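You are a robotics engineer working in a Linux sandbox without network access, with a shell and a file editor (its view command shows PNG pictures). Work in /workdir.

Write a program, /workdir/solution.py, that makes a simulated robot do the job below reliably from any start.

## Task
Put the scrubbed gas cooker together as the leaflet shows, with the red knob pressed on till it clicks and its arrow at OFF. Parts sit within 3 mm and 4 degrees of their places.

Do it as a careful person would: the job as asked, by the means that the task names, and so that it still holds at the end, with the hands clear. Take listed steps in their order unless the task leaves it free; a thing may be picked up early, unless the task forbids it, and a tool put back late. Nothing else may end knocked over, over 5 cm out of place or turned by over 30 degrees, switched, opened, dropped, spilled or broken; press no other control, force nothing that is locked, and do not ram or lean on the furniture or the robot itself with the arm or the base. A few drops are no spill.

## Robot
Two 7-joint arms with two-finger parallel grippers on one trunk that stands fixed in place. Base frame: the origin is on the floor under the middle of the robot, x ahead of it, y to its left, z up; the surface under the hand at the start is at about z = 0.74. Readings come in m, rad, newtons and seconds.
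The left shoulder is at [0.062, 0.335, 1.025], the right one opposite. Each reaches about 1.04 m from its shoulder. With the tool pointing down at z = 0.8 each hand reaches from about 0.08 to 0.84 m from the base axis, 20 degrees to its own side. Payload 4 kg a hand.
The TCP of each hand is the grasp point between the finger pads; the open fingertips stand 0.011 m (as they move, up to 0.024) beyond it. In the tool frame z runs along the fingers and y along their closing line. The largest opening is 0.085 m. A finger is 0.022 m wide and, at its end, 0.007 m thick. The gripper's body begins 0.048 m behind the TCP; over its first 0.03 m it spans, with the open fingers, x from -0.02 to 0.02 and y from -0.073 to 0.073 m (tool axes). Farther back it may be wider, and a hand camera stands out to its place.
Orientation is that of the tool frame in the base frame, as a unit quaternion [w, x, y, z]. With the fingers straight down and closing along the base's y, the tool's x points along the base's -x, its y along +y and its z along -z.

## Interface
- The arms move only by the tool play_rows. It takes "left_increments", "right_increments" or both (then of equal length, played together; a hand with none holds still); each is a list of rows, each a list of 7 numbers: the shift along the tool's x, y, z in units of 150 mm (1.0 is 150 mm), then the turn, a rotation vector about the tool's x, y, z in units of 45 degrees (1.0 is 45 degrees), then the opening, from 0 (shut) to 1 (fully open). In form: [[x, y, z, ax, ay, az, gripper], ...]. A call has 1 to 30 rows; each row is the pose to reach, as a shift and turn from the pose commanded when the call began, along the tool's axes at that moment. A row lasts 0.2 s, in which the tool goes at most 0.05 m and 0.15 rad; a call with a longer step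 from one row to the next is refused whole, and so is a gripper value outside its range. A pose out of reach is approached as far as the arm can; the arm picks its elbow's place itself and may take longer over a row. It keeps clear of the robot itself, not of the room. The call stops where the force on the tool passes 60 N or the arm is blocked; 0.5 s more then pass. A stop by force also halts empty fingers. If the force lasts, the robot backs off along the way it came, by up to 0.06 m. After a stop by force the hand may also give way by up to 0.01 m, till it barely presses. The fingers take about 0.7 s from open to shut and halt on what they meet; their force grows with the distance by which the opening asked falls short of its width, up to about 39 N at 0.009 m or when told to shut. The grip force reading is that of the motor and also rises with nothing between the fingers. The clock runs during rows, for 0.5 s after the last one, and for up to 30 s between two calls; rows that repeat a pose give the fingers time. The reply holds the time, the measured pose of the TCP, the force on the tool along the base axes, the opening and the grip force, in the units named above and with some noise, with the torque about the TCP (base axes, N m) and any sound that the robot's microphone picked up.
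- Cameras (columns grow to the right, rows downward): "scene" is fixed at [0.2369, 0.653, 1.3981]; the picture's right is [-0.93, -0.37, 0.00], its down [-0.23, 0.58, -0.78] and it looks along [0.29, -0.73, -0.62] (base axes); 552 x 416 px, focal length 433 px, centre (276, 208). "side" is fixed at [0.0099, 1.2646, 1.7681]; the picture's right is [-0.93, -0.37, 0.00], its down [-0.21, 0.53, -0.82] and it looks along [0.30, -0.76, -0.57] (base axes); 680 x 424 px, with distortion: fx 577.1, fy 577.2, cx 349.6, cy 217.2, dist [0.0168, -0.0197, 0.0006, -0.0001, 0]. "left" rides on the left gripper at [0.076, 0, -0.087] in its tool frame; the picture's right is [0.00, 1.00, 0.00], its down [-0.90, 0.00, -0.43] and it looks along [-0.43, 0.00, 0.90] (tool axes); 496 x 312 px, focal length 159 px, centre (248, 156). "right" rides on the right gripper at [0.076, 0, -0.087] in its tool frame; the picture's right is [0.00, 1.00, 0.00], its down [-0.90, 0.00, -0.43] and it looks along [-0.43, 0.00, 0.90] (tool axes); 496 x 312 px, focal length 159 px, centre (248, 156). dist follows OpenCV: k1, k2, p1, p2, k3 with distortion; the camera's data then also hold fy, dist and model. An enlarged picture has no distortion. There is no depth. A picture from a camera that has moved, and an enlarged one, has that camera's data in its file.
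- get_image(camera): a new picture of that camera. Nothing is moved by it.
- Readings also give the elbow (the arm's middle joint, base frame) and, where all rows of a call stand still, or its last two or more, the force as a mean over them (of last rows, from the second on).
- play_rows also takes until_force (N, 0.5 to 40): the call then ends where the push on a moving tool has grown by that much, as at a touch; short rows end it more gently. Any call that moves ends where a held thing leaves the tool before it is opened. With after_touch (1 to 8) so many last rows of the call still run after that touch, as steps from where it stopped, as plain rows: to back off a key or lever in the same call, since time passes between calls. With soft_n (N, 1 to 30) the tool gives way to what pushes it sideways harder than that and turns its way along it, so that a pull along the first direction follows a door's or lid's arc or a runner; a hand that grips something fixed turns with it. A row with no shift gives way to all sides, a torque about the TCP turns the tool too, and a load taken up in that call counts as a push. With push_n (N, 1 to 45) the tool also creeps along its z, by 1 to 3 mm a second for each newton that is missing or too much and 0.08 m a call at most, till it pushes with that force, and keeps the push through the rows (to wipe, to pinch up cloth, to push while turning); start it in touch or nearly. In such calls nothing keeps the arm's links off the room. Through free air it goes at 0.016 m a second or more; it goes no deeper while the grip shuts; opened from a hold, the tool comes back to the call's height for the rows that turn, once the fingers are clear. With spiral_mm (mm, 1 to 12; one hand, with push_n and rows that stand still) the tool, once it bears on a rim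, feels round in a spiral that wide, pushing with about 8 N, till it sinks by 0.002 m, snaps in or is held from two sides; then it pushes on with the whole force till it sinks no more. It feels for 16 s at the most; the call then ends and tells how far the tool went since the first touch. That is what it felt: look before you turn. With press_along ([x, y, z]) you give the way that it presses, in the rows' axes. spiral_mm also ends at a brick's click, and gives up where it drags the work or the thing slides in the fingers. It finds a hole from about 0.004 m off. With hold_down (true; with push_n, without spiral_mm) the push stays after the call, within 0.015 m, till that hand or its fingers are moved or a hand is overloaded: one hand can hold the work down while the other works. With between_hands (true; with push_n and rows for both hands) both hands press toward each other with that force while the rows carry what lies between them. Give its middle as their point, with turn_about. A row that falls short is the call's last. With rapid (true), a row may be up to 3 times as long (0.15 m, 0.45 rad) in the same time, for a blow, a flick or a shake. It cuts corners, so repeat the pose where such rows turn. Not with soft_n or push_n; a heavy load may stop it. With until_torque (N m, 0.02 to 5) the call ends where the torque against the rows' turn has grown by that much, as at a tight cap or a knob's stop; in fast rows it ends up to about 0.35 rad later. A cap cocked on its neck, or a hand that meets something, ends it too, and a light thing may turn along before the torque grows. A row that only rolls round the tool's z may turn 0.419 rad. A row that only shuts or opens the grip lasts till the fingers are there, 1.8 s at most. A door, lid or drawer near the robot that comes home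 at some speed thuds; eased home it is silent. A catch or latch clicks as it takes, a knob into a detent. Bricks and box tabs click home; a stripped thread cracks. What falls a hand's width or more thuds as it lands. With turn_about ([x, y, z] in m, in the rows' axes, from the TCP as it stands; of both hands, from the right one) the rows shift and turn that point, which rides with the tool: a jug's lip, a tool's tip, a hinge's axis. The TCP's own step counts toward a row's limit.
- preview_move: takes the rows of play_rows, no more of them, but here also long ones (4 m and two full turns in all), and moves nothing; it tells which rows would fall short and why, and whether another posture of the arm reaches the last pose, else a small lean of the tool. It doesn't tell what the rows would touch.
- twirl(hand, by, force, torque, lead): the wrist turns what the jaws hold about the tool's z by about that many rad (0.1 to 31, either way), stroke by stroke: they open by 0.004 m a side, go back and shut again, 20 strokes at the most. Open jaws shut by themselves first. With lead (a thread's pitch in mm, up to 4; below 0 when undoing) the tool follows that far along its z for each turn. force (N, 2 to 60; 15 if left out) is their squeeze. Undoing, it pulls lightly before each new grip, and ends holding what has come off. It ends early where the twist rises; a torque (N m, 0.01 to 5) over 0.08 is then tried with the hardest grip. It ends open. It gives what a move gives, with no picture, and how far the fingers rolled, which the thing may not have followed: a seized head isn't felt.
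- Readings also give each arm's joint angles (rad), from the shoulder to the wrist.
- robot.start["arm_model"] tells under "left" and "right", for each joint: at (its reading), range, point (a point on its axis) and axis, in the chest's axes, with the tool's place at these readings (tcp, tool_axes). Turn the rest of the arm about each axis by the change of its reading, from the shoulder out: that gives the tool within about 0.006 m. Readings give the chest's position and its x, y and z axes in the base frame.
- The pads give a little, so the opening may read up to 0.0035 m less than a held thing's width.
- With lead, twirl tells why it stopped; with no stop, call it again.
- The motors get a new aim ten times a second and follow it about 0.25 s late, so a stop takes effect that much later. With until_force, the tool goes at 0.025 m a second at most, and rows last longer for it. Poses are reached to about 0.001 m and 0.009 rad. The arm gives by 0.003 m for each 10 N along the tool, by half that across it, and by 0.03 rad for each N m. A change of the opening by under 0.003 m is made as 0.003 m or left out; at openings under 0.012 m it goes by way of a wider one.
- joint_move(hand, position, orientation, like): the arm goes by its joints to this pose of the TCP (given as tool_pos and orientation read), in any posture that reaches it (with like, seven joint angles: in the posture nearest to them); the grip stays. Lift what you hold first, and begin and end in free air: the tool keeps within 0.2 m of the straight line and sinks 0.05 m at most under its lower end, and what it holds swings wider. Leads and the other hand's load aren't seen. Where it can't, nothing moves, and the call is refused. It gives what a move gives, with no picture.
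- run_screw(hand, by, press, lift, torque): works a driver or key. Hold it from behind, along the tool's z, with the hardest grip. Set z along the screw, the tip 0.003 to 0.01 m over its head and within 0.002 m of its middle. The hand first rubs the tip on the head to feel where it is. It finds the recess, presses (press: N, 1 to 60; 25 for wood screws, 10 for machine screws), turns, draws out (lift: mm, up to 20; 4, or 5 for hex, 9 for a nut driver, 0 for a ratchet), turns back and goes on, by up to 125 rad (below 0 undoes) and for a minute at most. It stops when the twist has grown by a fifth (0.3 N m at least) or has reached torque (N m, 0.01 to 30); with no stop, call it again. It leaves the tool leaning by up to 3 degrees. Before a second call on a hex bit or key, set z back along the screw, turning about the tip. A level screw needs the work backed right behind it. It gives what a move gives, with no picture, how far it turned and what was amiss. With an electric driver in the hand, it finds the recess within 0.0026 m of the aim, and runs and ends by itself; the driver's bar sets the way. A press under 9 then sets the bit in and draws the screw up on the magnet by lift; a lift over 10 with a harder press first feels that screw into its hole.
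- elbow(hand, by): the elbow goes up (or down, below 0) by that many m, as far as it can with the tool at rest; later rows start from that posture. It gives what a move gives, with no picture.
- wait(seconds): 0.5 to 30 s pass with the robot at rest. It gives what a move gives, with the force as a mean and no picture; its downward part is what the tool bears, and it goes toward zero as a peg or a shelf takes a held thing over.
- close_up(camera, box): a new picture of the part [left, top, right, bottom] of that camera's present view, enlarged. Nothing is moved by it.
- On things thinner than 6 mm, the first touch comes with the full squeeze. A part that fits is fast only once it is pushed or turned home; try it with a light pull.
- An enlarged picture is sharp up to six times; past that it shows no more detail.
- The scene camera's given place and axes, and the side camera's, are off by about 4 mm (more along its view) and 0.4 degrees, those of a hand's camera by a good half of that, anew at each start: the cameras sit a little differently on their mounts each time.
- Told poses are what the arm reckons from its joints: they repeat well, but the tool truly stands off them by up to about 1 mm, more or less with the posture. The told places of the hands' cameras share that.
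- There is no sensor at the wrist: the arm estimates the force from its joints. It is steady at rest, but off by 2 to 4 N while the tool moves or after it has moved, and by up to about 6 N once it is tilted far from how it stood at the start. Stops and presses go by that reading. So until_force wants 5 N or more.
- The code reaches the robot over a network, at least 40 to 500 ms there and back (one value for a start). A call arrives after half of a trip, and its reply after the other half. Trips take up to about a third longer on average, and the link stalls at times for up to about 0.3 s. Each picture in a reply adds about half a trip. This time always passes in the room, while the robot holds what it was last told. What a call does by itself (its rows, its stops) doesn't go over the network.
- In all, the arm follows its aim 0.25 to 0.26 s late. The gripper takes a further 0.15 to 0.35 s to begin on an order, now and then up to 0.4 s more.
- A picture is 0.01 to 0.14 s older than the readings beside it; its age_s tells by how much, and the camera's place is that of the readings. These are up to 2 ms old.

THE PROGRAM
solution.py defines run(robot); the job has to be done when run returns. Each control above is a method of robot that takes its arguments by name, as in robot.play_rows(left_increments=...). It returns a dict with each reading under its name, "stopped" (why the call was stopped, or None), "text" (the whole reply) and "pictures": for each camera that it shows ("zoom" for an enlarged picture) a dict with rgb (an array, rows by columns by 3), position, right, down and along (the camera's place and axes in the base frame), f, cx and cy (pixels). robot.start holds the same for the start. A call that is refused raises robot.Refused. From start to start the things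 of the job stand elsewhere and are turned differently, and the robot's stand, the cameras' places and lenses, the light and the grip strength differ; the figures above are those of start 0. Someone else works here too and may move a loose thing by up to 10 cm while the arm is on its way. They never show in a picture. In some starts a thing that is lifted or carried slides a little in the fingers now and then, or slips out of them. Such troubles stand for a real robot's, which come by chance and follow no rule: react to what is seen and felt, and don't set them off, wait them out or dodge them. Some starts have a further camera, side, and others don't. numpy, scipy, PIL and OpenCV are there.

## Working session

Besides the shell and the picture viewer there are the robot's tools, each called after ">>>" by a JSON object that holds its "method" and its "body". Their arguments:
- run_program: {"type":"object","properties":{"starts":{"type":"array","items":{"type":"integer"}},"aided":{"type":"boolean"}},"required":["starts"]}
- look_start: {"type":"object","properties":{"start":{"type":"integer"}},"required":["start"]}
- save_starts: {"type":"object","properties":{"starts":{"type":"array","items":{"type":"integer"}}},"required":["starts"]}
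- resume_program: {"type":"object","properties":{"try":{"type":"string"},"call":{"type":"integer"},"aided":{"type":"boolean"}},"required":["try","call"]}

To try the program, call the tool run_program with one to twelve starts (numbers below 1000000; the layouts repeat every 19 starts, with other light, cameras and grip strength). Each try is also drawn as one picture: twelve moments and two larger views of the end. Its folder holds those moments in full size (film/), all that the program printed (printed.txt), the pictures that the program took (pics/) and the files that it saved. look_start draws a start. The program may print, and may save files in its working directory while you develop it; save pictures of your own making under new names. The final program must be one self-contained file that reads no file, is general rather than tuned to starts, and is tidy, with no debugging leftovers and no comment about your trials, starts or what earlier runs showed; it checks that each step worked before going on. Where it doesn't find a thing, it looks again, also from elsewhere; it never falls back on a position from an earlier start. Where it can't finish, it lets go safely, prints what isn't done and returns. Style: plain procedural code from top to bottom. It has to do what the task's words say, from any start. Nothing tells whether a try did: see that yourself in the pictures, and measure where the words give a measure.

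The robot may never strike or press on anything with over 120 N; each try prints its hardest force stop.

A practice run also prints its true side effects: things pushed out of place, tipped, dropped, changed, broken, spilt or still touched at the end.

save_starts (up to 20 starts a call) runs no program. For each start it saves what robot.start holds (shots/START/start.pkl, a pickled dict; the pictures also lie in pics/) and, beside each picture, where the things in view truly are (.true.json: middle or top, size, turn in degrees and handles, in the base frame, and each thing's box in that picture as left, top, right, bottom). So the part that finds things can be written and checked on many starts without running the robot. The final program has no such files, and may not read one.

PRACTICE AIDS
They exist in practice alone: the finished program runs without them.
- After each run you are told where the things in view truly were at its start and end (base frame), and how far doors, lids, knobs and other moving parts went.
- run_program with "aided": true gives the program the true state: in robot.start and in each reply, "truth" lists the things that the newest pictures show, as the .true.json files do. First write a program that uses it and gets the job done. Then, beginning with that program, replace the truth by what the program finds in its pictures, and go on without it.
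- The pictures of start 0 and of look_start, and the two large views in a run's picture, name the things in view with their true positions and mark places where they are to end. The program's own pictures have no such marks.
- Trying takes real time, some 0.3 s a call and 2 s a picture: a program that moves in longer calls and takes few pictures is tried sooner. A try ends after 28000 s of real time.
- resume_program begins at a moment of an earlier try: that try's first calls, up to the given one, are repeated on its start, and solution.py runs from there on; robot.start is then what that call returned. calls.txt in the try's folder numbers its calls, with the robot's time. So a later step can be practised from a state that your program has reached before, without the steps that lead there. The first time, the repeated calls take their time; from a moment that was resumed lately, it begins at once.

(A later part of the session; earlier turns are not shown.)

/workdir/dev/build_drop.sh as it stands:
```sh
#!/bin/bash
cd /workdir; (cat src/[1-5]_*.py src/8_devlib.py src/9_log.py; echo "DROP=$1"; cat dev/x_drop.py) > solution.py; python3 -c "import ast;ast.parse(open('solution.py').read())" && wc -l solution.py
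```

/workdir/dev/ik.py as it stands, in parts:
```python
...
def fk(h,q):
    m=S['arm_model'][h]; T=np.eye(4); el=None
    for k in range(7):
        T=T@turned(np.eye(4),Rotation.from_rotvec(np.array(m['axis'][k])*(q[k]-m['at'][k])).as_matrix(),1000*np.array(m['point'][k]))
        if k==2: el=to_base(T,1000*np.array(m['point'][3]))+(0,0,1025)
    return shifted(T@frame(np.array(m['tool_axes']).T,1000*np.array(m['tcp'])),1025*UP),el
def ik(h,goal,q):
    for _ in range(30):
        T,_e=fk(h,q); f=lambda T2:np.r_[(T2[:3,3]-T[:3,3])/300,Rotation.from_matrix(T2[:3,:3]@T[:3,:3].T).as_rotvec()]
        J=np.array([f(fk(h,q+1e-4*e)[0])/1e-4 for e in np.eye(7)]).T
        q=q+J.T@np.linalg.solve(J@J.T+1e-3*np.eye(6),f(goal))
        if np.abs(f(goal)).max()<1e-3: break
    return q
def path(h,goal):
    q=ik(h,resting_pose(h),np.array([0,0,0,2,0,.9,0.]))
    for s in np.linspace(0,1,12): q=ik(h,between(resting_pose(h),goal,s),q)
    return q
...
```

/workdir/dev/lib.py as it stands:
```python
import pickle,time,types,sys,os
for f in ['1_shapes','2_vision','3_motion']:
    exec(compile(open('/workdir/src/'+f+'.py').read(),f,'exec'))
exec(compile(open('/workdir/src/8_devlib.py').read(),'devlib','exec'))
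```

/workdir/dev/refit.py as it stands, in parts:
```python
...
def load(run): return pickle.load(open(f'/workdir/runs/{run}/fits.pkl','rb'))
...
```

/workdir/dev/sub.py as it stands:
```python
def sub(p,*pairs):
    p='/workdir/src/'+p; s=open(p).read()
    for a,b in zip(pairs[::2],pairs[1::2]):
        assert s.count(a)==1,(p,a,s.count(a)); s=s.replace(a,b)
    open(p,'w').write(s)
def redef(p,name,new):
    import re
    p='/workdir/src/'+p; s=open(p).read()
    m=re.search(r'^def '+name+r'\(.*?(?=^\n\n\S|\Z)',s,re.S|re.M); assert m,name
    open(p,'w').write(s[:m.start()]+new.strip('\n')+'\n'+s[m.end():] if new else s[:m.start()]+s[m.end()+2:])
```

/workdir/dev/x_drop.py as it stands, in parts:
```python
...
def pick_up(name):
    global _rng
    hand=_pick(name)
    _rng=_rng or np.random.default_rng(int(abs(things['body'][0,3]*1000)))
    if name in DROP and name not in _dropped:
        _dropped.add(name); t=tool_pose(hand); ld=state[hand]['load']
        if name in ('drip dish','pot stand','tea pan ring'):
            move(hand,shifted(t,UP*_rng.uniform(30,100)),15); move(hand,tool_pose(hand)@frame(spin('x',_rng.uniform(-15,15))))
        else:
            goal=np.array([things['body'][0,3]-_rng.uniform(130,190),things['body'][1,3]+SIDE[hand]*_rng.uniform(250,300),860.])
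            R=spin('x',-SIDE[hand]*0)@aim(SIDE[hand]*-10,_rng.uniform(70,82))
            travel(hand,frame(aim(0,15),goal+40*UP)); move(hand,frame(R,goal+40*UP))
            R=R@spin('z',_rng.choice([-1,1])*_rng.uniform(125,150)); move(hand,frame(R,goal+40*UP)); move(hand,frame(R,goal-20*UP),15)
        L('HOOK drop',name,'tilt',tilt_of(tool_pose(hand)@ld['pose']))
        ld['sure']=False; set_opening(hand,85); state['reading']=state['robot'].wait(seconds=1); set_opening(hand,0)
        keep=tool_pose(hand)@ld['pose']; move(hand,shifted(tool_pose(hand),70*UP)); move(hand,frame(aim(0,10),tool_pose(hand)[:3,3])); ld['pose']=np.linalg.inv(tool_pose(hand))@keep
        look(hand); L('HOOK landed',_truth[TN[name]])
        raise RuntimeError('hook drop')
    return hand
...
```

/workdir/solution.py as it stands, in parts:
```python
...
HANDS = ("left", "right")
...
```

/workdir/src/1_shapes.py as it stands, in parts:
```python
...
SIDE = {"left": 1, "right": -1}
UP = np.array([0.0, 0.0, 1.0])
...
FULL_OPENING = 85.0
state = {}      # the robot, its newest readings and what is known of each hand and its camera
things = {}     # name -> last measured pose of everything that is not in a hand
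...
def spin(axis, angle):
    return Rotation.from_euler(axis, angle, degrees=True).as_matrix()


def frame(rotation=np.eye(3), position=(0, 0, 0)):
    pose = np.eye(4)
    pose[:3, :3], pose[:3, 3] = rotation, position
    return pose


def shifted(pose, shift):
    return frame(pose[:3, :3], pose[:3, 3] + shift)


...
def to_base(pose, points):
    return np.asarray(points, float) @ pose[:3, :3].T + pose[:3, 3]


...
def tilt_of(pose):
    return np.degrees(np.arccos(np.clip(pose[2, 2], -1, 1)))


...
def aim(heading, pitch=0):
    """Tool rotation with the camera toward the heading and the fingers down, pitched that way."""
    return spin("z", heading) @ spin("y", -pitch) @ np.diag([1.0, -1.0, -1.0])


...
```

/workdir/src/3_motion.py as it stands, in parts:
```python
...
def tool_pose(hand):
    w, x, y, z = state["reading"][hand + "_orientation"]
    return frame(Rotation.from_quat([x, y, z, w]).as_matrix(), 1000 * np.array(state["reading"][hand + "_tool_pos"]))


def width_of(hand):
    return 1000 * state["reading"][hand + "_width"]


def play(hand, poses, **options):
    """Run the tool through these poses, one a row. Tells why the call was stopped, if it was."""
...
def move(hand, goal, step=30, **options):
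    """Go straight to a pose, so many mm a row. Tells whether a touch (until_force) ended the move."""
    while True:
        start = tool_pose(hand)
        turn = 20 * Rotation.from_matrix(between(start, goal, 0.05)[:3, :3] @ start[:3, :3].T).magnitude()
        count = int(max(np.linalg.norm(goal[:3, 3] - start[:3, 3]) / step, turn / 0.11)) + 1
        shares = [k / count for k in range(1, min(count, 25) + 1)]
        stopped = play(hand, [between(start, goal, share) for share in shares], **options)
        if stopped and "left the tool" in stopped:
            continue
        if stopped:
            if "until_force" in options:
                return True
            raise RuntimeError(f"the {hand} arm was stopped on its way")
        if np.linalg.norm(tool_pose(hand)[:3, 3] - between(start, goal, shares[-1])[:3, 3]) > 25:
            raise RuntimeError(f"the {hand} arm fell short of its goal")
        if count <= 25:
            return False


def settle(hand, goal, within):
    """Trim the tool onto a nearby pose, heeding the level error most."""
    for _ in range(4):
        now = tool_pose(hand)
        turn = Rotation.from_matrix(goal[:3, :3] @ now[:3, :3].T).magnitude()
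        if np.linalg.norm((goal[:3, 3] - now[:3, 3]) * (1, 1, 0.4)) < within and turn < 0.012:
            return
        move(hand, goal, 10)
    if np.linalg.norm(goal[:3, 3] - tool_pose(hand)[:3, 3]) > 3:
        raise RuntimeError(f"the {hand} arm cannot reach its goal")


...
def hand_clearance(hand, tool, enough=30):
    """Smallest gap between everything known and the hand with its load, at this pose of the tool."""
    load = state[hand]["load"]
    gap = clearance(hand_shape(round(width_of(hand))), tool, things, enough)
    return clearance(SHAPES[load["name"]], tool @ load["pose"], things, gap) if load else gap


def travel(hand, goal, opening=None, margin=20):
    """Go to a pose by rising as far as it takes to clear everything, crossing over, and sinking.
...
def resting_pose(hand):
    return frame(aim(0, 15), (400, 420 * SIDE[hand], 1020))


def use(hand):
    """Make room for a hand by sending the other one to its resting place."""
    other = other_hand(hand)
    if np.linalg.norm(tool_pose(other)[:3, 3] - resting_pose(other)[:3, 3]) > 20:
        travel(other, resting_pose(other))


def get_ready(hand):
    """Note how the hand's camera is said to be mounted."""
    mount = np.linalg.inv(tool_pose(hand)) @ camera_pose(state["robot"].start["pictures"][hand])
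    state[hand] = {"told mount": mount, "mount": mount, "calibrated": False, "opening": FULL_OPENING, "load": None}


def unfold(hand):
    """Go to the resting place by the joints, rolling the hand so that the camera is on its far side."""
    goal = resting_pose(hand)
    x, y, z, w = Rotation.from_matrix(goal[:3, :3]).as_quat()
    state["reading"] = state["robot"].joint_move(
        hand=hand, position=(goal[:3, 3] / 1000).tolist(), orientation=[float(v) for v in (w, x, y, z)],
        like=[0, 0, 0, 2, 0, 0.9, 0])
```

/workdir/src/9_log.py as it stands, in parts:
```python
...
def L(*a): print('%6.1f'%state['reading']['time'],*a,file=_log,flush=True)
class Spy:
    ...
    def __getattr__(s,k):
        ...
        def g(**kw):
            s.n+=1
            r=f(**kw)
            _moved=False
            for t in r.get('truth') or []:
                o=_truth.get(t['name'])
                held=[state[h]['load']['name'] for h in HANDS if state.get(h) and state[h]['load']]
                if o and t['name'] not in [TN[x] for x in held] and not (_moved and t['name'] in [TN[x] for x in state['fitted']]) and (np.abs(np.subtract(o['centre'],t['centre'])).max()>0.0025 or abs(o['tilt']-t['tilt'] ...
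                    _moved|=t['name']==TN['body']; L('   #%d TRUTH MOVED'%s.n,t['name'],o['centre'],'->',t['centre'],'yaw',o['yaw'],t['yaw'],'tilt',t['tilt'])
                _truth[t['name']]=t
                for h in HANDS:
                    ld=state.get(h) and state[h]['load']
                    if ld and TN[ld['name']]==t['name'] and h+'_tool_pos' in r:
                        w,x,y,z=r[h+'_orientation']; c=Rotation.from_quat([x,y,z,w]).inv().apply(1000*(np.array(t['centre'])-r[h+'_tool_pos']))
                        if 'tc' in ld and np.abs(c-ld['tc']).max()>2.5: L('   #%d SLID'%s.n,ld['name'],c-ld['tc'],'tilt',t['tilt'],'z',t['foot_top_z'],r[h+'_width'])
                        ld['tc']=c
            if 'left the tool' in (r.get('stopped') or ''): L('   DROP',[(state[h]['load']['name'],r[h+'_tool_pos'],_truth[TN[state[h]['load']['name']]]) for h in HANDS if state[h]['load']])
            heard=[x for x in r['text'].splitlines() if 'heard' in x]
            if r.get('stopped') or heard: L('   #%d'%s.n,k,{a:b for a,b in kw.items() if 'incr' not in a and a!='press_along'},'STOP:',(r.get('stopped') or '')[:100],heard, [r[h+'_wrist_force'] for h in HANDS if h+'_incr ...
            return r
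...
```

```bash
cd /workdir && grep -v "fit#\|settle" runs/017_start0/log.txt | cut -c1-220 | head -50; echo; grep -v "fit#\|settle" runs/017_start17/log.txt | cut -c1-260 | sed -n 1,60p
```

```text
  25.4 #9 candidates ['body'] [(array([ 598., -108.,  811.]), 0), (array([514., 178., 812.]), 0), (array([ 544., -337.,  812.]), 0)]
  25.4 #9 candidates ['drip dish'] [(array([ 672., -373.,  741.]), 0), (array([628., 160., 742.]), 0), (array([627., 140., 742.]), 0)]
  25.4 #9 candidates ['mixing tube'] [(array([ 616., -509.,  741.]), 0), (array([ 546., -338.,  741.]), 0)]
  25.4 #9 candidates ['brass flame ring'] []
  25.4 #9 candidates ['burner cap'] [(array([ 542., -352.,  741.]), 0)]
  25.4 #9 candidates ['pot stand'] [(array([632., 172., 742.]), 0)]
  25.4 #9 candidates ['tea pan ring'] [(array([506., 278., 742.]), 0)]
  25.4 #9 candidates ['red knob'] [(array([502., 155., 742.]), 0)]
  55.4 #15 locate ['body'] 
  70.7 #20 locate ['drip dish'] 
  70.7 #20 is_seated ['drip dish'] (False, array([  74. , -264.3,  -67.6]), 'tilt 0.0')
  70.7 #20 plan_grip ['drip dish'] ('right', 'direct', 'twist -46 lean 27 pitch 27', 'clutter 0.00')
  82.3   close: off [ 0.1  0.6 -0.1] [-1.5, 0.3, 1.3] -> [ 0.1  0.4 -0.2] [-1.2, 0.2, 1.4]
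  83.9 #27 pick_up ['drip dish'] width 4.6 force 35.7
  83.9 #27 staging_pose ['right'] [ 0.  0. 17.]
  96.4    #36 play_rows {'until_force': 8} STOP: stopped in row 8 (right hand): the force on the tool changed by as much as was asked; the commanded  [] [[-0.7, 1.7, 2.5]]
  99.2 #36 lower_into_seat ['right'] (np.True_, 'height 0.8', 'off', array([0.4, 0. ]))
 102.8 #38 put_in_place ['right'] 
 110.6 #43 locate ['drip dish'] 
 110.6 #43 is_seated ['drip dish'] (True, array([-0. ,  0.2,  0.5]), 'tilt 0.0')
 127.9 #47 locate ['mixing tube'] 
 127.9 #47 is_seated ['mixing tube'] (False, array([  18.7, -400. ,  -37. ]), 'tilt 0.0')
 127.9 #47 plan_grip ['mixing tube'] ('right', 'direct', 'twist -14 lean 0 pitch 0', 'clutter 0.00')
 142.8   close: off [-0.6 -0.2  0.5] [-0.9, 0.5, 1.0] -> [-0.4 -0.3 -0.2] [-0.3, 0.9, 1.2]
 144.4 #54 pick_up ['mixing tube'] width 56.0 force 38.3
 173.1 #64 set_down ['right'] 
 173.1 #64 clear_hands [] 
 179.8 #71 locate ['body'] 
 189.0 #75 locate ['mixing tube'] 
 189.0 #75 is_seated ['mixing tube'] (False, array([  19.7, -399.6,  -37.3]), 'tilt 0.0')
 189.0 #75 plan_grip ['mixing tube'] ('right', 'direct', 'twist -15 lean 0 pitch 0', 'clutter 0.00')
 208.4   close: off [-0.7  0.2 -0.8] [-0.8, -0.5, 0.4] -> [-0.1 -0.1 -0.4] [-0.3, -0.1, 2.2]
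 210.0 #85 pick_up ['mixing tube'] width 55.6 force 38.8
 210.0 #85 staging_pose ['right'] [-47.  -17.1  52. ]
 233.5 #97 lower_into_seat ['right'] (np.True_, 'height 0.5', 'off', array([-1.1, -0.3]))
 237.8 #99 put_in_place ['right'] 
 246.5 #104 locate ['mixing tube'] 
 246.5 #104 is_seated ['mixing tube'] (True, array([ 0.1, -0.3,  0.5]), 'tilt 0.0')
 261.1 #111 candidates ['brass flame ring'] []
 268.5 #118 candidates ['brass flame ring'] []
 273.3 #124 candidates ['brass flame ring'] [(array([ 356., -467.,  740.]), 0)]
 282.8 #128 locate ['brass flame ring'] 
 282.8 #128 is_seated ['brass flame ring'] (False, array([-242.4, -359.8,  -92. ]), 'tilt 0.0')
 282.8 #128 plan_grip ['brass flame ring'] ('right', 'direct', 'twist -46 lean 0 pitch 0', 'clutter 0.00')
 300.2   close: off [-0.2  0.3 -0.2] [0.1, 1.1, 0.5] -> [-0.3  0.1 -0.1] [0.3, 1.5, 0.3]
 301.8 #138 pick_up ['brass flame ring'] width 56.7 force 38.7
 332.5 #150 set_down ['right'] 
 332.5 #150 clear_hands [] 
 338.9 #157 locate ['body'] 
 348.4 !! #158 locate the right arm fell short of its goal

  21.9 #9 candidates ['body'] [(array([693., -86., 812.]), 0), (array([ 671., -299.,  812.]), 0), (array([655., 131., 812.]), 0)]
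  21.9 #9 candidates ['drip dish'] [(array([ 824., -326.,  742.]), 0), (array([791., 208., 742.]), 0), (array([800., 172., 742.]), 0)]
  21.9 #9 candidates ['mixing tube'] [(array([ 770., -463.,  741.]), 0), (array([ 674., -299.,  741.]), 0)]
  21.9 #9 candidates ['brass flame ring'] [(array([ 602., -410.,  742.]), 0)]
  21.9 #9 candidates ['burner cap'] [(array([ 694., -306.,  741.]), 0), (array([679., -72., 811.]), 0)]
  21.9 #9 candidates ['pot stand'] [(array([804., 203., 742.]), 0)]
  21.9 #9 candidates ['tea pan ring'] [(array([702., 337., 742.]), 0)]
  21.9 #9 candidates ['red knob'] [(array([673., 208., 742.]), 0)]
  62.6 #17 candidates ['body'] [(array([694., -86., 812.]), 0)]
  81.8 #23 locate ['body'] 
  94.3 #28 locate ['drip dish'] 
  94.3 #28 is_seated ['drip dish'] (False, array([ 128.1, -239.4,  -67.6]), 'tilt 0.0')
  94.3 #28 plan_grip ['drip dish'] ('right', 'direct', 'twist -44 lean 27 pitch 27', 'clutter 0.00')
 106.4    #33 TRUTH MOVED drip dish [0.82, -0.325, 0.751] -> [0.821, -0.328, 0.751] yaw -90.0 -92.0 tilt 0
 107.7   close: off [-0.2 -0.4 -0.2] [-0.7, -0.9, 0.1] -> [ 0.3 -0.3  0.7] [-0.8, -0.5, 0.9]
 109.2 #35 pick_up ['drip dish'] width 4.4 force 24.3
 109.2 #35 staging_pose ['right'] [ 0.  0. 17.]
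 124.0 #44 lower_into_seat ['right'] (np.True_, 'height 0.2', 'off', array([ 0.6, -0.3]))
 127.8 #46 put_in_place ['right'] 
 137.2 #51 locate ['drip dish'] 
 137.2 #51 is_seated ['drip dish'] (True, array([ 0.8, -0.9,  1.1]), 'tilt 0.0')
 154.0 #55 locate ['mixing tube'] 
 154.0 #55 is_seated ['mixing tube'] (False, array([  72.9, -374.3,  -36.7]), 'tilt 0.0')
 154.0 #55 plan_grip ['mixing tube'] ('right', 'direct', 'twist -15 lean 10 pitch 10', 'clutter 0.00')
 171.3   close: off [-0.   0.3 -0.4] [-0.3, 0.5, 0.7] -> [-0.1  0.3  0.2] [-0.6, 0.8, 0.4]
 172.8 #65 pick_up ['mixing tube'] width 56.1 force 27.6
 206.4 #77 set_down ['right'] 
 206.4 #77 clear_hands [] 
 214.3 #84 locate ['body'] 
 230.3 #89 locate ['mixing tube'] 
 230.3 #89 is_seated ['mixing tube'] (False, array([  73.6, -373.9,  -36.7]), 'tilt 0.0')
 230.3 #89 plan_grip ['mixing tube'] ('right', 'direct', 'twist -15 lean 10 pitch 10', 'clutter 0.00')
 246.8   close: off [ 0.8 -0.4 -0.1] [0.6, -0.4, 0.3] -> [ 0.8 -0.3  0.3] [0.6, -0.1, 0.2]
 248.3 #97 pick_up ['mixing tube'] width 56.1 force 27.6
 248.3 #97 staging_pose ['right'] [-44.5 -22.9  52. ]
 271.3 #111 lower_into_seat ['right'] (np.True_, 'height 1.2', 'off', array([-0.1, -0.3]))
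 275.9 #113 put_in_place ['right'] 
 286.5 #118 locate ['mixing tube'] 
 286.5 #118 is_seated ['mixing tube'] (True, array([-0.2,  0. ,  1.3]), 'tilt 0.0')
 302.8 #122 locate ['brass flame ring'] 
 302.8 #122 is_seated ['brass flame ring'] (False, array([ -92.3, -325. ,  -91.7]), 'tilt 0.0')
 302.8 #122 plan_grip ['brass flame ring'] ('right', 'direct', 'twist -45 lean 10 pitch 10', 'clutter 0.00')
 316.2   close: off [-0.2  0.4 -0.2] [0.6, -1.1, -0.2] -> [-0.3  0.4  0.1] [0.7, -1.2, -0.1]
 317.9 #132 pick_up ['brass flame ring'] width 57.1 force 27.8
 323.7    #136 SLID brass flame ring [ -0.8 116.8 299.5] tilt 98 z [0.732, 0.816] 0.0354
 323.7    DROP [('brass flame ring', [0.5156, -0.3461, 0.9001], {'name': 'brass flame ring', 'centre': [0.825, -0.347, 0.774], 'size': [0.058, 0.058, 0.019], 'yaw': 158.0, 'tilt': 98, 'foot_top_z': [0.732, 0.816]})]
 323.7    #136 play_rows {} STOP: stopped in row 23 (right hand): the held thing left the tool; the commanded pose is now the measured ['heard: thud'] [[-0.5, 0.3, 0.2]]
 329.2    #137 SLID brass flame ring [-27.1 128.6 150.5] tilt 90 z [0.729, 0.81] 0.0
 331.4 #137 clear_hands [] 
 331.4    #138 TRUTH MOVED brass flame ring [1.024, -0.33, 0.769] -> [0.962, -0.338, 0.769] yaw 7.0 -173.0 tilt 90
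 341.8 #144 locate ['body'] 
 355.1 #152 candidates ['brass flame ring'] []
 358.8 #158 candidates ['brass flame ring'] []
 362.7 #164 candidates ['brass flame ring'] []
 367.1 #170 candidates ['brass flame ring'] []
 371.3 #176 candidates ['brass flame ring'] []
 376.5 #182 candidates ['brass flame ring'] []
 385.8 #189 candidates ['brass flame ring'] []
 390.8 #195 candidates ['brass flame ring'] []
 394.9 #201 candidates ['brass flame ring'] []
```

```bash
cd /workdir && sed -n 138,170p runs/017_start0/calls.txt | cut -c1-260; echo; grep -v "fit#\|settle" runs/017_start4/log.txt | cut -c1-200 | sed -n 20,200p | grep -v "locate \['body\|staging\|close:"
```

```text
138 302.1 s close_up
139 303.4 s play_rows
140 305.7 s play_rows
141 308.9 s play_rows
142 314.1 s play_rows
143 315.1 s play_rows
144 316.1 s play_rows
145 318.5 s wait
146 320.1 s play_rows
147 325.7 s play_rows
148 328.5 s play_rows
149 330.3 s play_rows
150 332.5 s play_rows
151 333.9 s play_rows
152 336.4 s play_rows
153 336.8 s close_up
154 337.2 s close_up
155 338.9 s play_rows
156 339.2 s close_up
157 339.6 s close_up
158 348.4 s play_rows
159 350.7 s wait
160 353.5 s play_rows
161 353.8 s close_up
162 354.3 s close_up
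163 356.0 s play_rows
164 356.3 s close_up
165 356.8 s close_up
166 364.3 s play_rows
167 366.6 s wait
168 370.1 s play_rows
169 370.4 s close_up
170 370.8 s close_up

 126.2 #51 locate ['mixing tube'] 
 126.2 #51 is_seated ['mixing tube'] (False, array([  -5.8, -387.9,  -37. ]), 'tilt 0.0')
 126.2 #51 plan_grip ['mixing tube'] ('right', 'direct', 'twist 1 lean 20 pitch 20', 'clutter 0.00')
 141.6 #59 pick_up ['mixing tube'] width 56.2 force 29.5
 164.0 !! #67 set_down the right arm fell short of its goal
 164.0 !! #67 clear_hands the right arm fell short of its goal
 167.7 !! #70 set_down the right arm fell short of its goal
 167.7 !! #70 clear_hands the right arm fell short of its goal
 171.4 !! #73 set_down the right arm fell short of its goal
 171.4 !! #73 clear_hands the right arm fell short of its goal
 175.2 !! #76 set_down the right arm fell short of its goal
 175.2 !! #76 clear_hands the right arm fell short of its goal
 179.0 !! #79 set_down the right arm fell short of its goal
 179.0 !! #79 clear_hands the right arm fell short of its goal
 191.9 #85 set_down ['right'] 
 191.9 #85 clear_hands [] 
 214.0 #98 locate ['mixing tube'] 
 214.0 #98 is_seated ['mixing tube'] (False, array([  -4.5, -389.4,  -37. ]), 'tilt 0.4')
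 214.0 #98 plan_grip ['mixing tube'] ('right', 'direct', 'twist 2 lean 20 pitch 20', 'clutter 0.00')
 229.5 #107 pick_up ['mixing tube'] width 56.2 force 29.4
 249.6 #121 lower_into_seat ['right'] (np.True_, 'height 1.2', 'off', array([0., 1.]))
 253.2 #123 put_in_place ['right'] 
 260.8 #128 locate ['mixing tube'] 
 260.8 #128 is_seated ['mixing tube'] (True, array([-0.4,  1.1,  0.9]), 'tilt 0.0')
 284.6 #133 locate ['brass flame ring'] 
 284.6 #133 is_seated ['brass flame ring'] (False, array([-232.6, -314.1,  -92. ]), 'tilt 0.0')
 284.6 #133 plan_grip ['brass flame ring'] ('left', 'direct', 'twist -44 lean 10 pitch 10', 'clutter 0.00')
 301.0 #142 pick_up ['brass flame ring'] width 57.2 force 29.8
 335.7 #155 set_down ['left'] 
 335.7 #155 clear_hands [] 
 354.2 #167 locate ['brass flame ring'] 
 354.2 #167 is_seated ['brass flame ring'] (False, array([-230.7, -315.7,  -92.1]), 'tilt 0.2')
 354.2 #167 plan_grip ['brass flame ring'] ('left', 'direct', 'twist -58 lean 10 pitch 10', 'clutter 0.01')
 372.9 #176 pick_up ['brass flame ring'] width 58.0 force 29.6
 387.0    #190 play_rows {'until_force': 8} STOP: stopped in row 8 (left hand): the force on the tool changed by as much as was asked; the commanded p [] [[0.8, -1.2, 0.3]]
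 389.6 #190 lower_into_seat ['left'] (np.True_, 'height 0.9', 'off', array([0.2, 0.4]))
 392.7 #192 put_in_place ['left'] 
 397.9 #197 locate ['brass flame ring'] 
 397.9 #197 is_seated ['brass flame ring'] (True, array([-0.2,  0.6,  1. ]), 'tilt 0.0')
 408.2 #202 locate ['burner cap'] 
 408.2 #202 is_seated ['burner cap'] (False, array([ -81.7, -237.6,  -97.9]), 'tilt 0.0')
 408.2 #202 plan_grip ['burner cap'] ('left', 'direct', 'twist -29 lean 20 pitch 20', 'clutter 0.01')
 427.0 #213 pick_up ['burner cap'] width 39.6 force 29.8
 446.4 HOOK drop burner cap tilt 94.07644319377509
 446.4    #220 SLID burner cap [ 58.8 -50.2  46.4] tilt 11 z [0.741, 0.767] 0.0853
 446.4    #220 TRUTH MOVED red flame knob [0.594, 0.377, 0.757] -> [0.591, 0.38, 0.757] yaw -27.0 -24.0 tilt 0
 451.1    #223 SLID burner cap [ 36.  -44.2   8.7] tilt 11 z [0.741, 0.767] 0.0
 452.6    #224 SLID burner cap [-65.6  92.8  73.2] tilt 11 z [0.741, 0.767] 0.0
 457.9 HOOK landed {'name': 'burner cap', 'centre': [0.629, 0.341, 0.754], 'size': [0.04, 0.04, 0.017], 'yaw': 173.0, 'tilt': 11, 'foot_top_z': [0.741, 0.767]}
 460.0 #226 clear_hands [] 
 477.1 #238 locate ['burner cap'] 
 477.1 #238 is_seated ['burner cap'] (False, array([-81.5, 257.9, -95.7]), 'tilt 8.1')
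 477.1 #238 plan_grip ['burner cap'] ('left', 'direct', 'twist -89 lean 11 pitch 5', 'clutter 0.01')
 488.8 #245 pick_up ['burner cap'] width 39.6 force 29.6
 499.0    #256 play_rows {'until_force': 8} STOP: stopped in row 10 (left hand): the force on the tool changed by as much as was asked; the commanded  [] [[-0.5, 0.9, 1.5]]
 501.5 #256 lower_into_seat ['left'] (np.True_, 'height 5.2', 'off', array([-0.,  0.]))
 501.5    #257 TRUTH MOVED burner cap [0.71, 0.083, 0.856] -> [0.711, 0.083, 0.852] yaw -113.0 -114.0 tilt 0
 504.6 #258 put_in_place ['left'] 
 509.1 #263 locate ['burner cap'] 
 509.1 #263 is_seated ['burner cap'] (True, array([ 0.3, -1. ,  3.1]), 'tilt 0.0')
 514.4 #267 locate ['pot stand'] 
 514.4 #267 is_seated ['pot stand'] (False, array([ 11.1, 269.8, -67.4]), 'tilt 0.0')
 514.4 #267 plan_grip ['pot stand'] ('left', 'direct', 'twist -52 lean 10 pitch 10', 'clutter 0.00')
 527.1 #277 pick_up ['pot stand'] width 54.0 force 29.6
 543.3    #287 play_rows {'until_force': 8} STOP: stopped in row 12 (left hand): the force on the tool changed by as much as was asked; the commanded  [] [[0.5, -2.0, -1.3]]
 546.6 #287 lower_into_seat ['left'] (np.True_, 'height 0.7', 'off', array([0.8, 0.7]))
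 550.4 #289 put_in_place ['left'] 
 555.1 #294 locate ['pot stand'] 
 561.1 #300 locate ['brass flame ring'] 
 561.1 #300 is_seated ['pot stand'] (np.True_, array([0.7, 0.9, 0.5]), 'tilt 0.0')
 568.7 #306 locate ['tea pan ring'] 
 568.7 #306 is_seated ['tea pan ring'] (False, array([ -70.8,  416.2, -125.6]), 'tilt 0.0')
 568.7 #306 plan_grip ['tea pan ring'] ('left', 'direct', 'twist -37 lean 10 pitch 10', 'clutter 0.00')
 579.1 #316 pick_up ['tea pan ring'] width 4.0 force 26.0
 595.8 #328 lower_into_seat ['left'] (np.True_, 'height 0.2', 'off', array([0.4, 0. ]))
 600.3 #330 put_in_place ['left'] 
 605.8 #335 locate ['tea pan ring'] 
 612.6 #341 locate ['pot stand'] 
 612.6 #341 is_seated ['tea pan ring'] (np.True_, array([0.2, 0.3, 0.5]), 'tilt 0.0')
 622.2 #345 locate ['red knob'] 
 622.2 #345 is_seated ['red knob'] (False, array([  5.3, 379.1, -67.3]), 'tilt 0.0')
 622.2 #345 plan_grip ['red knob'] ('left', 'direct', 'twist 66 lean 0 pitch 0', 'clutter 0.00')
 634.6 #355 pick_up ['red knob'] width 10.1 force 29.7
 667.7 #367 set_down ['left'] 
 667.7 #367 clear_hands [] 
 682.8 #379 locate ['red knob'] 
 682.8 #379 is_seated ['red knob'] (False, array([  7.3, 379.9, -67.4]), 'tilt 0.4')
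 682.8 #379 plan_grip ['red knob'] ('left', 'direct', 'twist 65 lean 0 pitch 0', 'clutter 0.00')
 694.0 #388 pick_up ['red knob'] width 10.1 force 30.2
 719.8    #402 play_rows {'until_force': 8} STOP: stopped in row 11 (left hand): the force on the tool changed by as much as was asked; the commanded  [] [[0.5, -1.1, 1.0]]
 722.5    #403 play_rows {'push_n': 20} STOP:  ['heard: snap'] [[0.8, 0.1, 18.5]]
 725.1 #403 lower_into_seat ['left'] (True, 'height 3.1', 'off', array([ 1.5, -0.5]))
 729.0 #405 put_in_place ['left'] 
 734.2 #410 locate ['red knob'] 
 734.2 #410 is_seated ['red knob'] (np.True_, array([0.4, 0.4, 2.5]), 'tilt 0.0')
 737.1 #411 clear_hands [] 
 741.5 real 1517 s cpu 158
```

```bash
cd /workdir && cat dev/ik.py | head -60; cat dev/base0.py | head -40; ls runs/017_start0 | grep -v "^f[0-9]"
```

```text
exec(open('/workdir/dev/lib.py').read())
from scipy.optimize import least_squares
np.set_printoptions(precision=0,suppress=True,linewidth=200)
S=pickle.load(open('/workdir/shots/0/start.pkl','rb'))
def fk(h,q):
    m=S['arm_model'][h]; T=np.eye(4); el=None
    for k in range(7):
        T=T@turned(np.eye(4),Rotation.from_rotvec(np.array(m['axis'][k])*(q[k]-m['at'][k])).as_matrix(),1000*np.array(m['point'][k]))
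        if k==2: el=to_base(T,1000*np.array(m['point'][3]))+(0,0,1025)
    return shifted(T@frame(np.array(m['tool_axes']).T,1000*np.array(m['tcp'])),1025*UP),el
def ik(h,goal,q):
    for _ in range(30):
        T,_e=fk(h,q); f=lambda T2:np.r_[(T2[:3,3]-T[:3,3])/300,Rotation.from_matrix(T2[:3,:3]@T[:3,:3].T).as_rotvec()]
        J=np.array([f(fk(h,q+1e-4*e)[0])/1e-4 for e in np.eye(7)]).T
        q=q+J.T@np.linalg.solve(J@J.T+1e-3*np.eye(6),f(goal))
        if np.abs(f(goal)).max()<1e-3: break
    return q
def path(h,goal):
    q=ik(h,resting_pose(h),np.array([0,0,0,2,0,.9,0.]))
    for s in np.linspace(0,1,12): q=ik(h,between(resting_pose(h),goal,s),q)
    return q
if __name__=='__main__':
  for h in HANDS:
    for pitch in (45,90):
      for roll in (-135,-90,0,90,135,180):
        g=frame(aim(-90*SIDE[h],pitch)@spin('z',roll),(520,0,1000)); q=path(h,g)
        print(h,pitch,roll,'twist %.0f'%swing_and_twist(g[:3,:3]@aim(0).T)[1],'strain %.1f'%strain(h,g),np.degrees(q),fk(h,q)[1])
import numpy as np, pickle, cv2
from PIL import Image
from scipy.spatial.transform import Rotation as Rot
S={}
def pose(h):
    r=S['last']; q=r[h+'_orientation']
    return np.array(r[h+'_tool_pos']), Rot.from_quat([q[1],q[2],q[3],q[0]]).as_matrix()
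def down(yaw=0,pitch=0):
    return Rot.from_euler('z',yaw,degrees=True).as_matrix()@Rot.from_euler('y',-pitch,degrees=True).as_matrix()@np.diag([-1.,1,-1])
def move(h,p,R=None,g=None,step=0.04,**kw):
    robot=S['robot']
    if g is None: g=S['g'][h]
    S['g'][h]=g
    while True:
        p0,R0=pose(h)
        if R is None: R=R0
        d=R0.T@(np.array(p)-p0); w=Rot.from_matrix(R0.T@R).as_rotvec()
        n=int(max(1,np.ceil(np.linalg.norm(d)/step),np.ceil(np.linalg.norm(w)/0.13)))
        rows=[list(d*k/n/0.15)+list(w*k/n/(np.pi/4))+[g] for k in range(1,min(n,30)+1)]
        r=robot.play_rows(**{h+'_increments':rows},**kw); S['last']=r
        if n<=30 or r['stopped']: return r
def shot(cam,name,box=None):
    robot=S['robot']
    r=robot.get_image(camera=cam) if box is None else robot.close_up(camera=cam,box=box)
    p=r['pictures'][cam if box is None else 'zoom']
    Image.fromarray(p['rgb']).save(name+'.png'); pickle.dump(p,open(name+'.pkl','wb'))
    return r
def init(robot):
    S['robot']=robot; S['last']=robot.start; S['g']={'left':1,'right':1}
    return {t['name']:t for t in robot.start.get('truth',[])}
def proj(p,X):
    d=np.array(X)-p['position']; z=d@p['along']
    return np.array([p['cx']+p['f']*(d@p['right'])/z,p['cy']+p['f']*(d@p['down'])/z])
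def zoom_at(h,X,name,mag=4):
    p0,R0=pose(h)
    cam=dict(position=p0+R0@[0.076,0,-0.087],right=R0@[0,1,0],down=R0@[-0.902,0,-0.431],along=R0@[-0.431,0,0.902],f=159,cx=248,cy=156)
    u,v=proj(cam,X); a,b=248/mag,156/mag
    u=np.clip(u,a,496-a); v=np.clip(v,b,312-b)
    return shot(h,name,[int(u-a),int(v-b),int(u+a),int(v+b)])
def aim(head,pitch):
calls.txt
film
film.png
fits.pkl
log.txt
pics
printed.txt
solution.py
```

```bash
cd /workdir && python3 - <<'E'
s=open('src/9_log.py').read()
s=s.replace("            heard=[x","            if 'short' in r['text'] or 'out of reach' in r['text']: L('   #%d SHORT'%s.n,[x[:400] for x in r['text'].splitlines() if 'short' in x or 'reach' in x],[(r[h+'_joint angles'],r[h+'_elbow'],r[h+'_tool_pos']) for h in HANDS if h+'_increments' in kw])\n            s.last=r\n            heard=[x")
open('src/9_log.py','w').write(s)
E
cat > dev/x_short.py <<'E'

def run(robot):
    r=robot.start
    print({k:r[k] for k in r if 'joint' in k or 'elbow' in k or 'tool_pos' in k or 'orient' in k})
    print(r['text'][:1500])
E
cat src/[1-5]_*.py dev/x_short.py > solution.py
```

```text
(no output)
```

>>> {"method": "resume_program", "body": {"try": "runs/017_start0", "call": 158, "aided": true}}

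```text
start 0: the program ran to its end; ended at 349 s after 0 calls; force stops 0; side effects: none; picture: runs/018_start0/film.png
truly, at the start (base frame, m): small cooker body middle [0.58, -0.112, 0.782], turned -86.0 degrees; drip dish middle [0.67, -0.375, 0.751], turned -90.0 degrees; mixing tube middle [0.615, -0.51, 0.772], turned -90.0 degrees; brass flame ring middle [0.354, -0.47, 0.749], turned -149.0 degrees; burner cap middle [0.541, -0.355, 0.752], turned -90.0 degrees; black pot stand middle [0.629, 0.165, 0.778], turned -78.0 degrees; tea pan ring middle [0.505, 0.279, 0.749], turned -78.0 degrees; red flame knob middle [0.5, 0.147, 0.757], turned -8.0 degrees; right cooker tray middle [0.635, -0.425, 0.745], turned -90.0 degrees; left cooker tray middle [0.592, 0.207, 0.745], turned -78.0 degrees
truly, at the end (base frame, m): small cooker body middle [0.58, -0.112, 0.782], turned -86.0 degrees; drip dish middle [0.596, -0.11, 0.819], turned -38.0 degrees; mixing tube middle [0.596, -0.111, 0.81], turned -57.0 degrees; brass flame ring middle [0.354, -0.471, 0.749], turned -148.0 degrees; burner cap middle [0.541, -0.355, 0.752], turned -90.0 degrees; black pot stand middle [0.629, 0.165, 0.778], turned -78.0 degrees; tea pan ring middle [0.505, 0.279, 0.749], turned -78.0 degrees; red flame knob middle [0.5, 0.147, 0.757], turned -8.0 degrees; right cooker tray middle [0.635, -0.425, 0.745], turned -90.0 degrees; left cooker tray middle [0.592, 0.207, 0.745], turned -78.0 degrees
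{'left_tool_pos': [0.4009, 0.4188, 1.0207], 'left_orientation': [0.0, 0.992, 0.0, 0.13], 'left_joint angles': [-0.113, -0.037, 0.213, 2.018, -0.094, 0.915, 0.374], 'left_elbow': [0.0461, 0.3338, 1.4452], 'right_tool_pos': [0.3287, -0.4211, 0.8133], 'right_orientation': [-0.099, 0.866, 0.452, 0.187], 'right_joint angles': [-1.241, 2.023, -2.424, 2.379, -1.826, -2.047, 3.058], 'right_elbow': [0.1679, -0.6951, 0.845], "right joints allow a turn about the tool's z of": [6.283, 0.0]}
time: 348.4
left_tool_pos: [0.4009, 0.4188, 1.0207]
left_orientation: [0.0, 0.992, 0.0, 0.13]
left_wrist_force: [0.1, -1.9, -0.5]
left_ft_torque: [0.28, -0.08, -0.12]
left_width: 0.0851
left_finger_force: 0.0
left_joint angles: [-0.113, -0.037, 0.213, 2.018, -0.094, 0.915, 0.374]
left_elbow: [0.0461, 0.3338, 1.4452]
right_tool_pos: [0.3287, -0.4211, 0.8133]
right_orientation: [-0.099, 0.866, 0.452, 0.187]
right_wrist_force: [0.6, 1.6, 0.8]
right_ft_torque: [-0.24, 0.04, -0.23]
right_width: 0.0851
right_finger_force: 0.1
right_joint angles: [-1.241, 2.023, -2.424, 2.379, -1.826, -2.047, 3.058]
right_elbow: [0.1679, -0.6951, 0.845]
right hand out of reach, approached as far as the arm can: row 10 (row 10: joint 6, 7 at its end (1 is at the shoulder); short by 0.03 m and 0.087 rad)
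right joints allow a turn about the tool's z of: [6.283, 0.0]
chest position: [-0.0, 0.0001, 1.0249]
chest axes: [[1.0, 0.0, 0.0], [0.0, 1.0, 0.0], [0.0, 0.0, 1.0]]
```

```bash
cd /workdir && cat dev/x_tumble.py; python3 - <<'E'
import pickle
S=pickle.load(open('/workdir/shots/0/start.pkl','rb'))
for h in('left','right'):
    m=S['arm_model'][h]; print(h,m['range'],m['point'],m['axis'])
E
```

```text
def pack(w): return {k:(v if k!='image' else np.round((v/100)**2*255).astype(np.uint8)) for k,v in w.items() if k in('hand','tool','camera','f','centre','size','image')}
def _run(robot):
    state.update(robot=robot, reading=robot.start, fitted=[], clicked=False)
    state["failed grips"] = []
    things.clear(); things["table"] = frame(position=(0, 0, TABLE_HEIGHT))
    for hand in HANDS: get_ready(hand)
    for hand in HANDS: unfold(hand)
    survey()
    rng=np.random.default_rng(int(abs(things['body'][0,3]*1000)))
    out=[]
    for name in ['red knob','tea pan ring','burner cap','brass flame ring','mixing tube']:
        try:
            locate(name); hand=pick_up(name)
            t=tool_pose(hand); wild=rng.random()<0.6
            move(hand,shifted(t,UP*(110 if wild else rng.uniform(40,90))),15); t=tool_pose(hand)
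            if wild:
                g=frame(aim(0,rng.uniform(50,65)),t[:3,3]); move(hand,g)
                g=g@frame(spin('z',rng.choice([-1,1])*rng.uniform(30,120))); move(hand,g)
            else: move(hand,t@frame(spin('y',rng.uniform(0,25))))
            L('tilt at release',name,tilt_of(tool_pose(hand)@state[hand]['load']['pose']),tool_pose(hand)[:3,3])
            state[hand]['load']=None; set_opening(hand,85); state['reading']=robot.wait(seconds=3)
            move(hand,frame(aim(0,15),(*t[:2,3].clip((430,-520),(650,520)),1020)))
            look(hand); robot.get_image(camera='scene'); c=1000*np.array(_truth[TN[name]]['centre'])
            L('landed',name,_truth[TN[name]])
            if c[2]<700: continue
            over=overview(c[:2].clip((430,-520),(680,520))+rng.normal(size=2)*40); hand=over['hand']; vs=[]
            c=1000*np.array(_truth[TN[name]]['centre'])
            for side in (-50,50):
                bring_camera(hand,c+(-20,side,170)); vs.append(pack(look(hand,c+rng.normal(size=3)*2,SHAPES[name]['radius']+22)))
            out.append(dict(name=name,over=pack(over),views=vs,truth=_truth[TN[name]],things=dict(things),colour=state[hand]['table colour'],width=width_of(hand)))
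            pickle.dump(out,open('tumble.pkl','wb'))
            things[name]=frame(position=c-UP*10)
        except (RuntimeError,robot.Refused) as e:
            L('!!',name,e)
            for h in HANDS: state[h]['load']=None; set_opening(h,85)
left [[-3.05433, 3.05433], [-2.19911, 2.19911], [-3.05433, 3.05433], [0.03491, 2.53073], [-3.05433, 3.05433], [-2.04204, 2.04204], [-3.05433, 3.05433]] [[0.06, 0.33, -0.1284], [0.0622, 0.3349, 0.0], [0.1395, 0.3081, 0.1939], [0.2103, 0.2704, 0.3885], [0.3705, 0.1376, 0.4018], [0.4539, 0.0725, 0.4082], [0.4539, 0.072, 0.2407]] [[0.0, 0.0, -1.0], [0.4008, 0.9162, 0.0], [0.3554, -0.1555, 0.9217], [0.616, 0.7806, -0.1059], [0.7875, -0.6133, 0.0604], [0.6145, 0.7889, -0.0012], [0.0007, -0.002, -1.0]]
right [[-3.05433, 3.05433], [-2.19911, 2.19911], [-3.05433, 3.05433], [0.03491, 2.53073], [-3.05433, 3.05433], [-2.04204, 2.04204], [-3.05433, 3.05433]] [[0.06, -0.33, -0.1284], [0.0631, -0.3344, 0.0], [0.1489, -0.2804, 0.1845], [0.2334, -0.2161, 0.3662], [0.417, -0.3107, 0.3377], [0.5092, -0.3612, 0.3246], [0.5097, -0.3612, 0.1571]] [[0.0, 0.0, 1.0], [-0.5847, 0.8113, 0.0], [-0.3899, -0.281, -0.877], [0.3868, 0.8143, -0.4329], [-0.8693, 0.4786, 0.1236], [0.4823, 0.876, 0.0002], [-0.0023, 0.001, 1.0]]
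```

```bash
cd /workdir && python3 - <<'E'
exec(open('/workdir/dev/sub.py').read())
redef('3_motion.py','unfold','''
def unfold(hand):
    """Rise clear of the work and go to the resting place by the joints, which undoes any twisted posture."""
    tool, goal = tool_pose(hand), resting_pose(hand)
    if tool[2, 3] < goal[2, 3]:
        play(hand, [shifted(tool, rise * UP) for rise in np.linspace(0, goal[2, 3] - tool[2, 3], 16)])
    if tool_pose(hand)[2, 3] < goal[2, 3] - 50:
        raise RuntimeError(f"the {hand} arm cannot rise")
    x, y, z, w = Rotation.from_matrix(goal[:3, :3]).as_quat()
    state["reading"] = state["robot"].joint_move(
        hand=hand, position=(goal[:3, 3] / 1000).tolist(), orientation=[float(v) for v in (w, x, y, z)],
        like=[0, 0, 0, 2, 0, 0.9, 0])
    state[hand]["twisted"] = False
''')
sub('3_motion.py','''> 25:
            raise RuntimeError(f"the {hand} arm fell short''','''> 25:
            state[hand]["twisted"] = True
            raise RuntimeError(f"the {hand} arm fell short''',
'''> 3:
        raise RuntimeError(f"the {hand} arm cannot reach''','''> 3:
        state[hand]["twisted"] = True
        raise RuntimeError(f"the {hand} arm cannot reach''')
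sub('5_assembly.py','''        load = state[hand]["load"]
        if load and width_of(hand) > 1.5:
            use(hand)
''','''        load = state[hand]["load"]
        if state[hand]["twisted"]:
            unfold(hand)
        if load and width_of(hand) > 1.5:
            use(hand)
''')
sub('3_motion.py','''    state[hand] = {"told mount": mount, "mount": mount, "calibrated": False, "opening": FULL_OPENING, "load": None}''',
'''    state[hand] = {"told mount": mount, "mount": mount, "calibrated": False, "twisted": False,
                   "opening": FULL_OPENING, "load": None}''')
s=open('dev/x_drop.py').read()
a=s.index("            goal=np.array"); b=s.index("        L('HOOK drop'")
s=s[:a]+'''            goal=np.array([_rng.uniform(430,470),np.clip(things['body'][1,3]+SIDE[hand]*_rng.uniform(210,240),-330,330),850.])
            goal[1]=SIDE[hand]*min(SIDE[hand]*goal[1],140) if things['body'][0,3]>640 else goal[1]
            R=spin('x',-SIDE[hand]*_rng.uniform(95,105))@aim(SIDE[hand]*80)
            travel(hand,frame(aim(0,0),goal+150*UP)); move(hand,frame(R,goal+150*UP)); move(hand,frame(R,goal),15)
'''+s[b:]
s=s.replace("70*UP))","150*UP))")
open('dev/x_drop.py','w').write(s)
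E
cat > dev/t_hook.py <<'E'
exec(open('/workdir/dev/ik.py').read().split("if __name__")[0])
for h in HANDS:
  for y in (0,140,280):
    for tw in (-80,0,80):
        g=frame(spin('x',-SIDE[h]*100)@aim(SIDE[h]*tw),(450,SIDE[h]*y,850)); q=path(h,g)
        print(h,y,tw,np.degrees(q),fk(h,q)[1],'cam z',to_base(g,(76,0,-87))[2],'tilt',[tilt_of(g@np.linalg.inv(frame(aim(0,p)))).round() for p in (0,20)])
E
python3 dev/t_hook.py
```

```text
left 0 -80 [  2.  78.  -1. 106. -92.  99. 174.] [ 472.  318. 1110.] cam z 908.6009281328415 tilt [np.float64(100.0), np.float64(80.0)]
left 0 0 [-10.  81. -18. 105. -83.  81.  93.] [ 468.  411. 1092.] cam z 834.8926085429771 tilt [np.float64(100.0), np.float64(99.0)]
left 0 80 [-13.  82. -22. 105. -81.  77.  13.] [ 464.  432. 1084.] cam z 761.1842889531125 tilt [np.float64(100.0), np.float64(120.0)]
left 140 -80 [-15.  78.   2. 103. -74. 101. 172.] [ 456.  444. 1111.] cam z 908.6009281328415 tilt [np.float64(100.0), np.float64(80.0)]
left 140 0 [-24.  79. -10. 103. -68.  90.  88.] [ 435.  504. 1105.] cam z 834.8926085429771 tilt [np.float64(100.0), np.float64(99.0)]
left 140 80 [-25.  79. -11. 102. -67.  89.   7.] [ 432.  510. 1103.] cam z 761.1842889531125 tilt [np.float64(100.0), np.float64(120.0)]
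left 280 -80 [-30.  79.   5.  92. -61. 109. 164.] [ 415.  542. 1106.] cam z 908.6009281328415 tilt [np.float64(100.0), np.float64(80.0)]
left 280 0 [-35.  79.  -3.  91. -57. 103.  80.] [ 395.  572. 1106.] cam z 834.8926085429771 tilt [np.float64(100.0), np.float64(99.0)]
left 280 80 [-35.  79.  -2.  91. -57. 103.   1.] [ 396.  570. 1106.] cam z 761.1842889531125 tilt [np.float64(100.0), np.float64(120.0)]
right 0 -80 [  2.  78.  -1. 106. -92.  99. 174.] [ 472. -318. 1110.] cam z 908.6009281328415 tilt [np.float64(100.0), np.float64(80.0)]
right 0 0 [-10.  81. -18. 105. -83.  81.  93.] [ 467. -411. 1092.] cam z 834.8926085429771 tilt [np.float64(100.0), np.float64(99.0)]
right 0 80 [-13.  82. -22. 105. -81.  77.  13.] [ 464. -432. 1084.] cam z 761.1842889531125 tilt [np.float64(100.0), np.float64(120.0)]
right 140 -80 [-15.  78.   2. 103. -74. 101. 171.] [ 456. -444. 1111.] cam z 908.6009281328415 tilt [np.float64(100.0), np.float64(80.0)]
right 140 0 [-24.  79. -10. 103. -68.  90.  88.] [ 435. -504. 1105.] cam z 834.8926085429771 tilt [np.float64(100.0), np.float64(99.0)]
right 140 80 [-25.  79. -11. 102. -67.  89.   7.] [ 432. -510. 1103.] cam z 761.1842889531125 tilt [np.float64(100.0), np.float64(120.0)]
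right 280 -80 [-30.  79.   5.  92. -61. 109. 164.] [ 414. -542. 1106.] cam z 908.6009281328415 tilt [np.float64(100.0), np.float64(80.0)]
right 280 0 [-35.  79.  -3.  91. -57. 103.  80.] [ 395. -572. 1105.] cam z 834.8926085429771 tilt [np.float64(100.0), np.float64(99.0)]
right 280 80 [-35.  79.  -2.  91. -57. 103.   1.] [ 396. -570. 1106.] cam z 761.1842889531125 tilt [np.float64(100.0), np.float64(120.0)]
```

```bash
cd /workdir && sed -i 's/,330),850.\])/,330),890.])/; s/goal+150\*UP/goal+120*UP/g' dev/x_drop.py && dev/build_drop.sh "['brass flame ring','burner cap','red knob','mixing tube']"
```

```text
1497 solution.py
```

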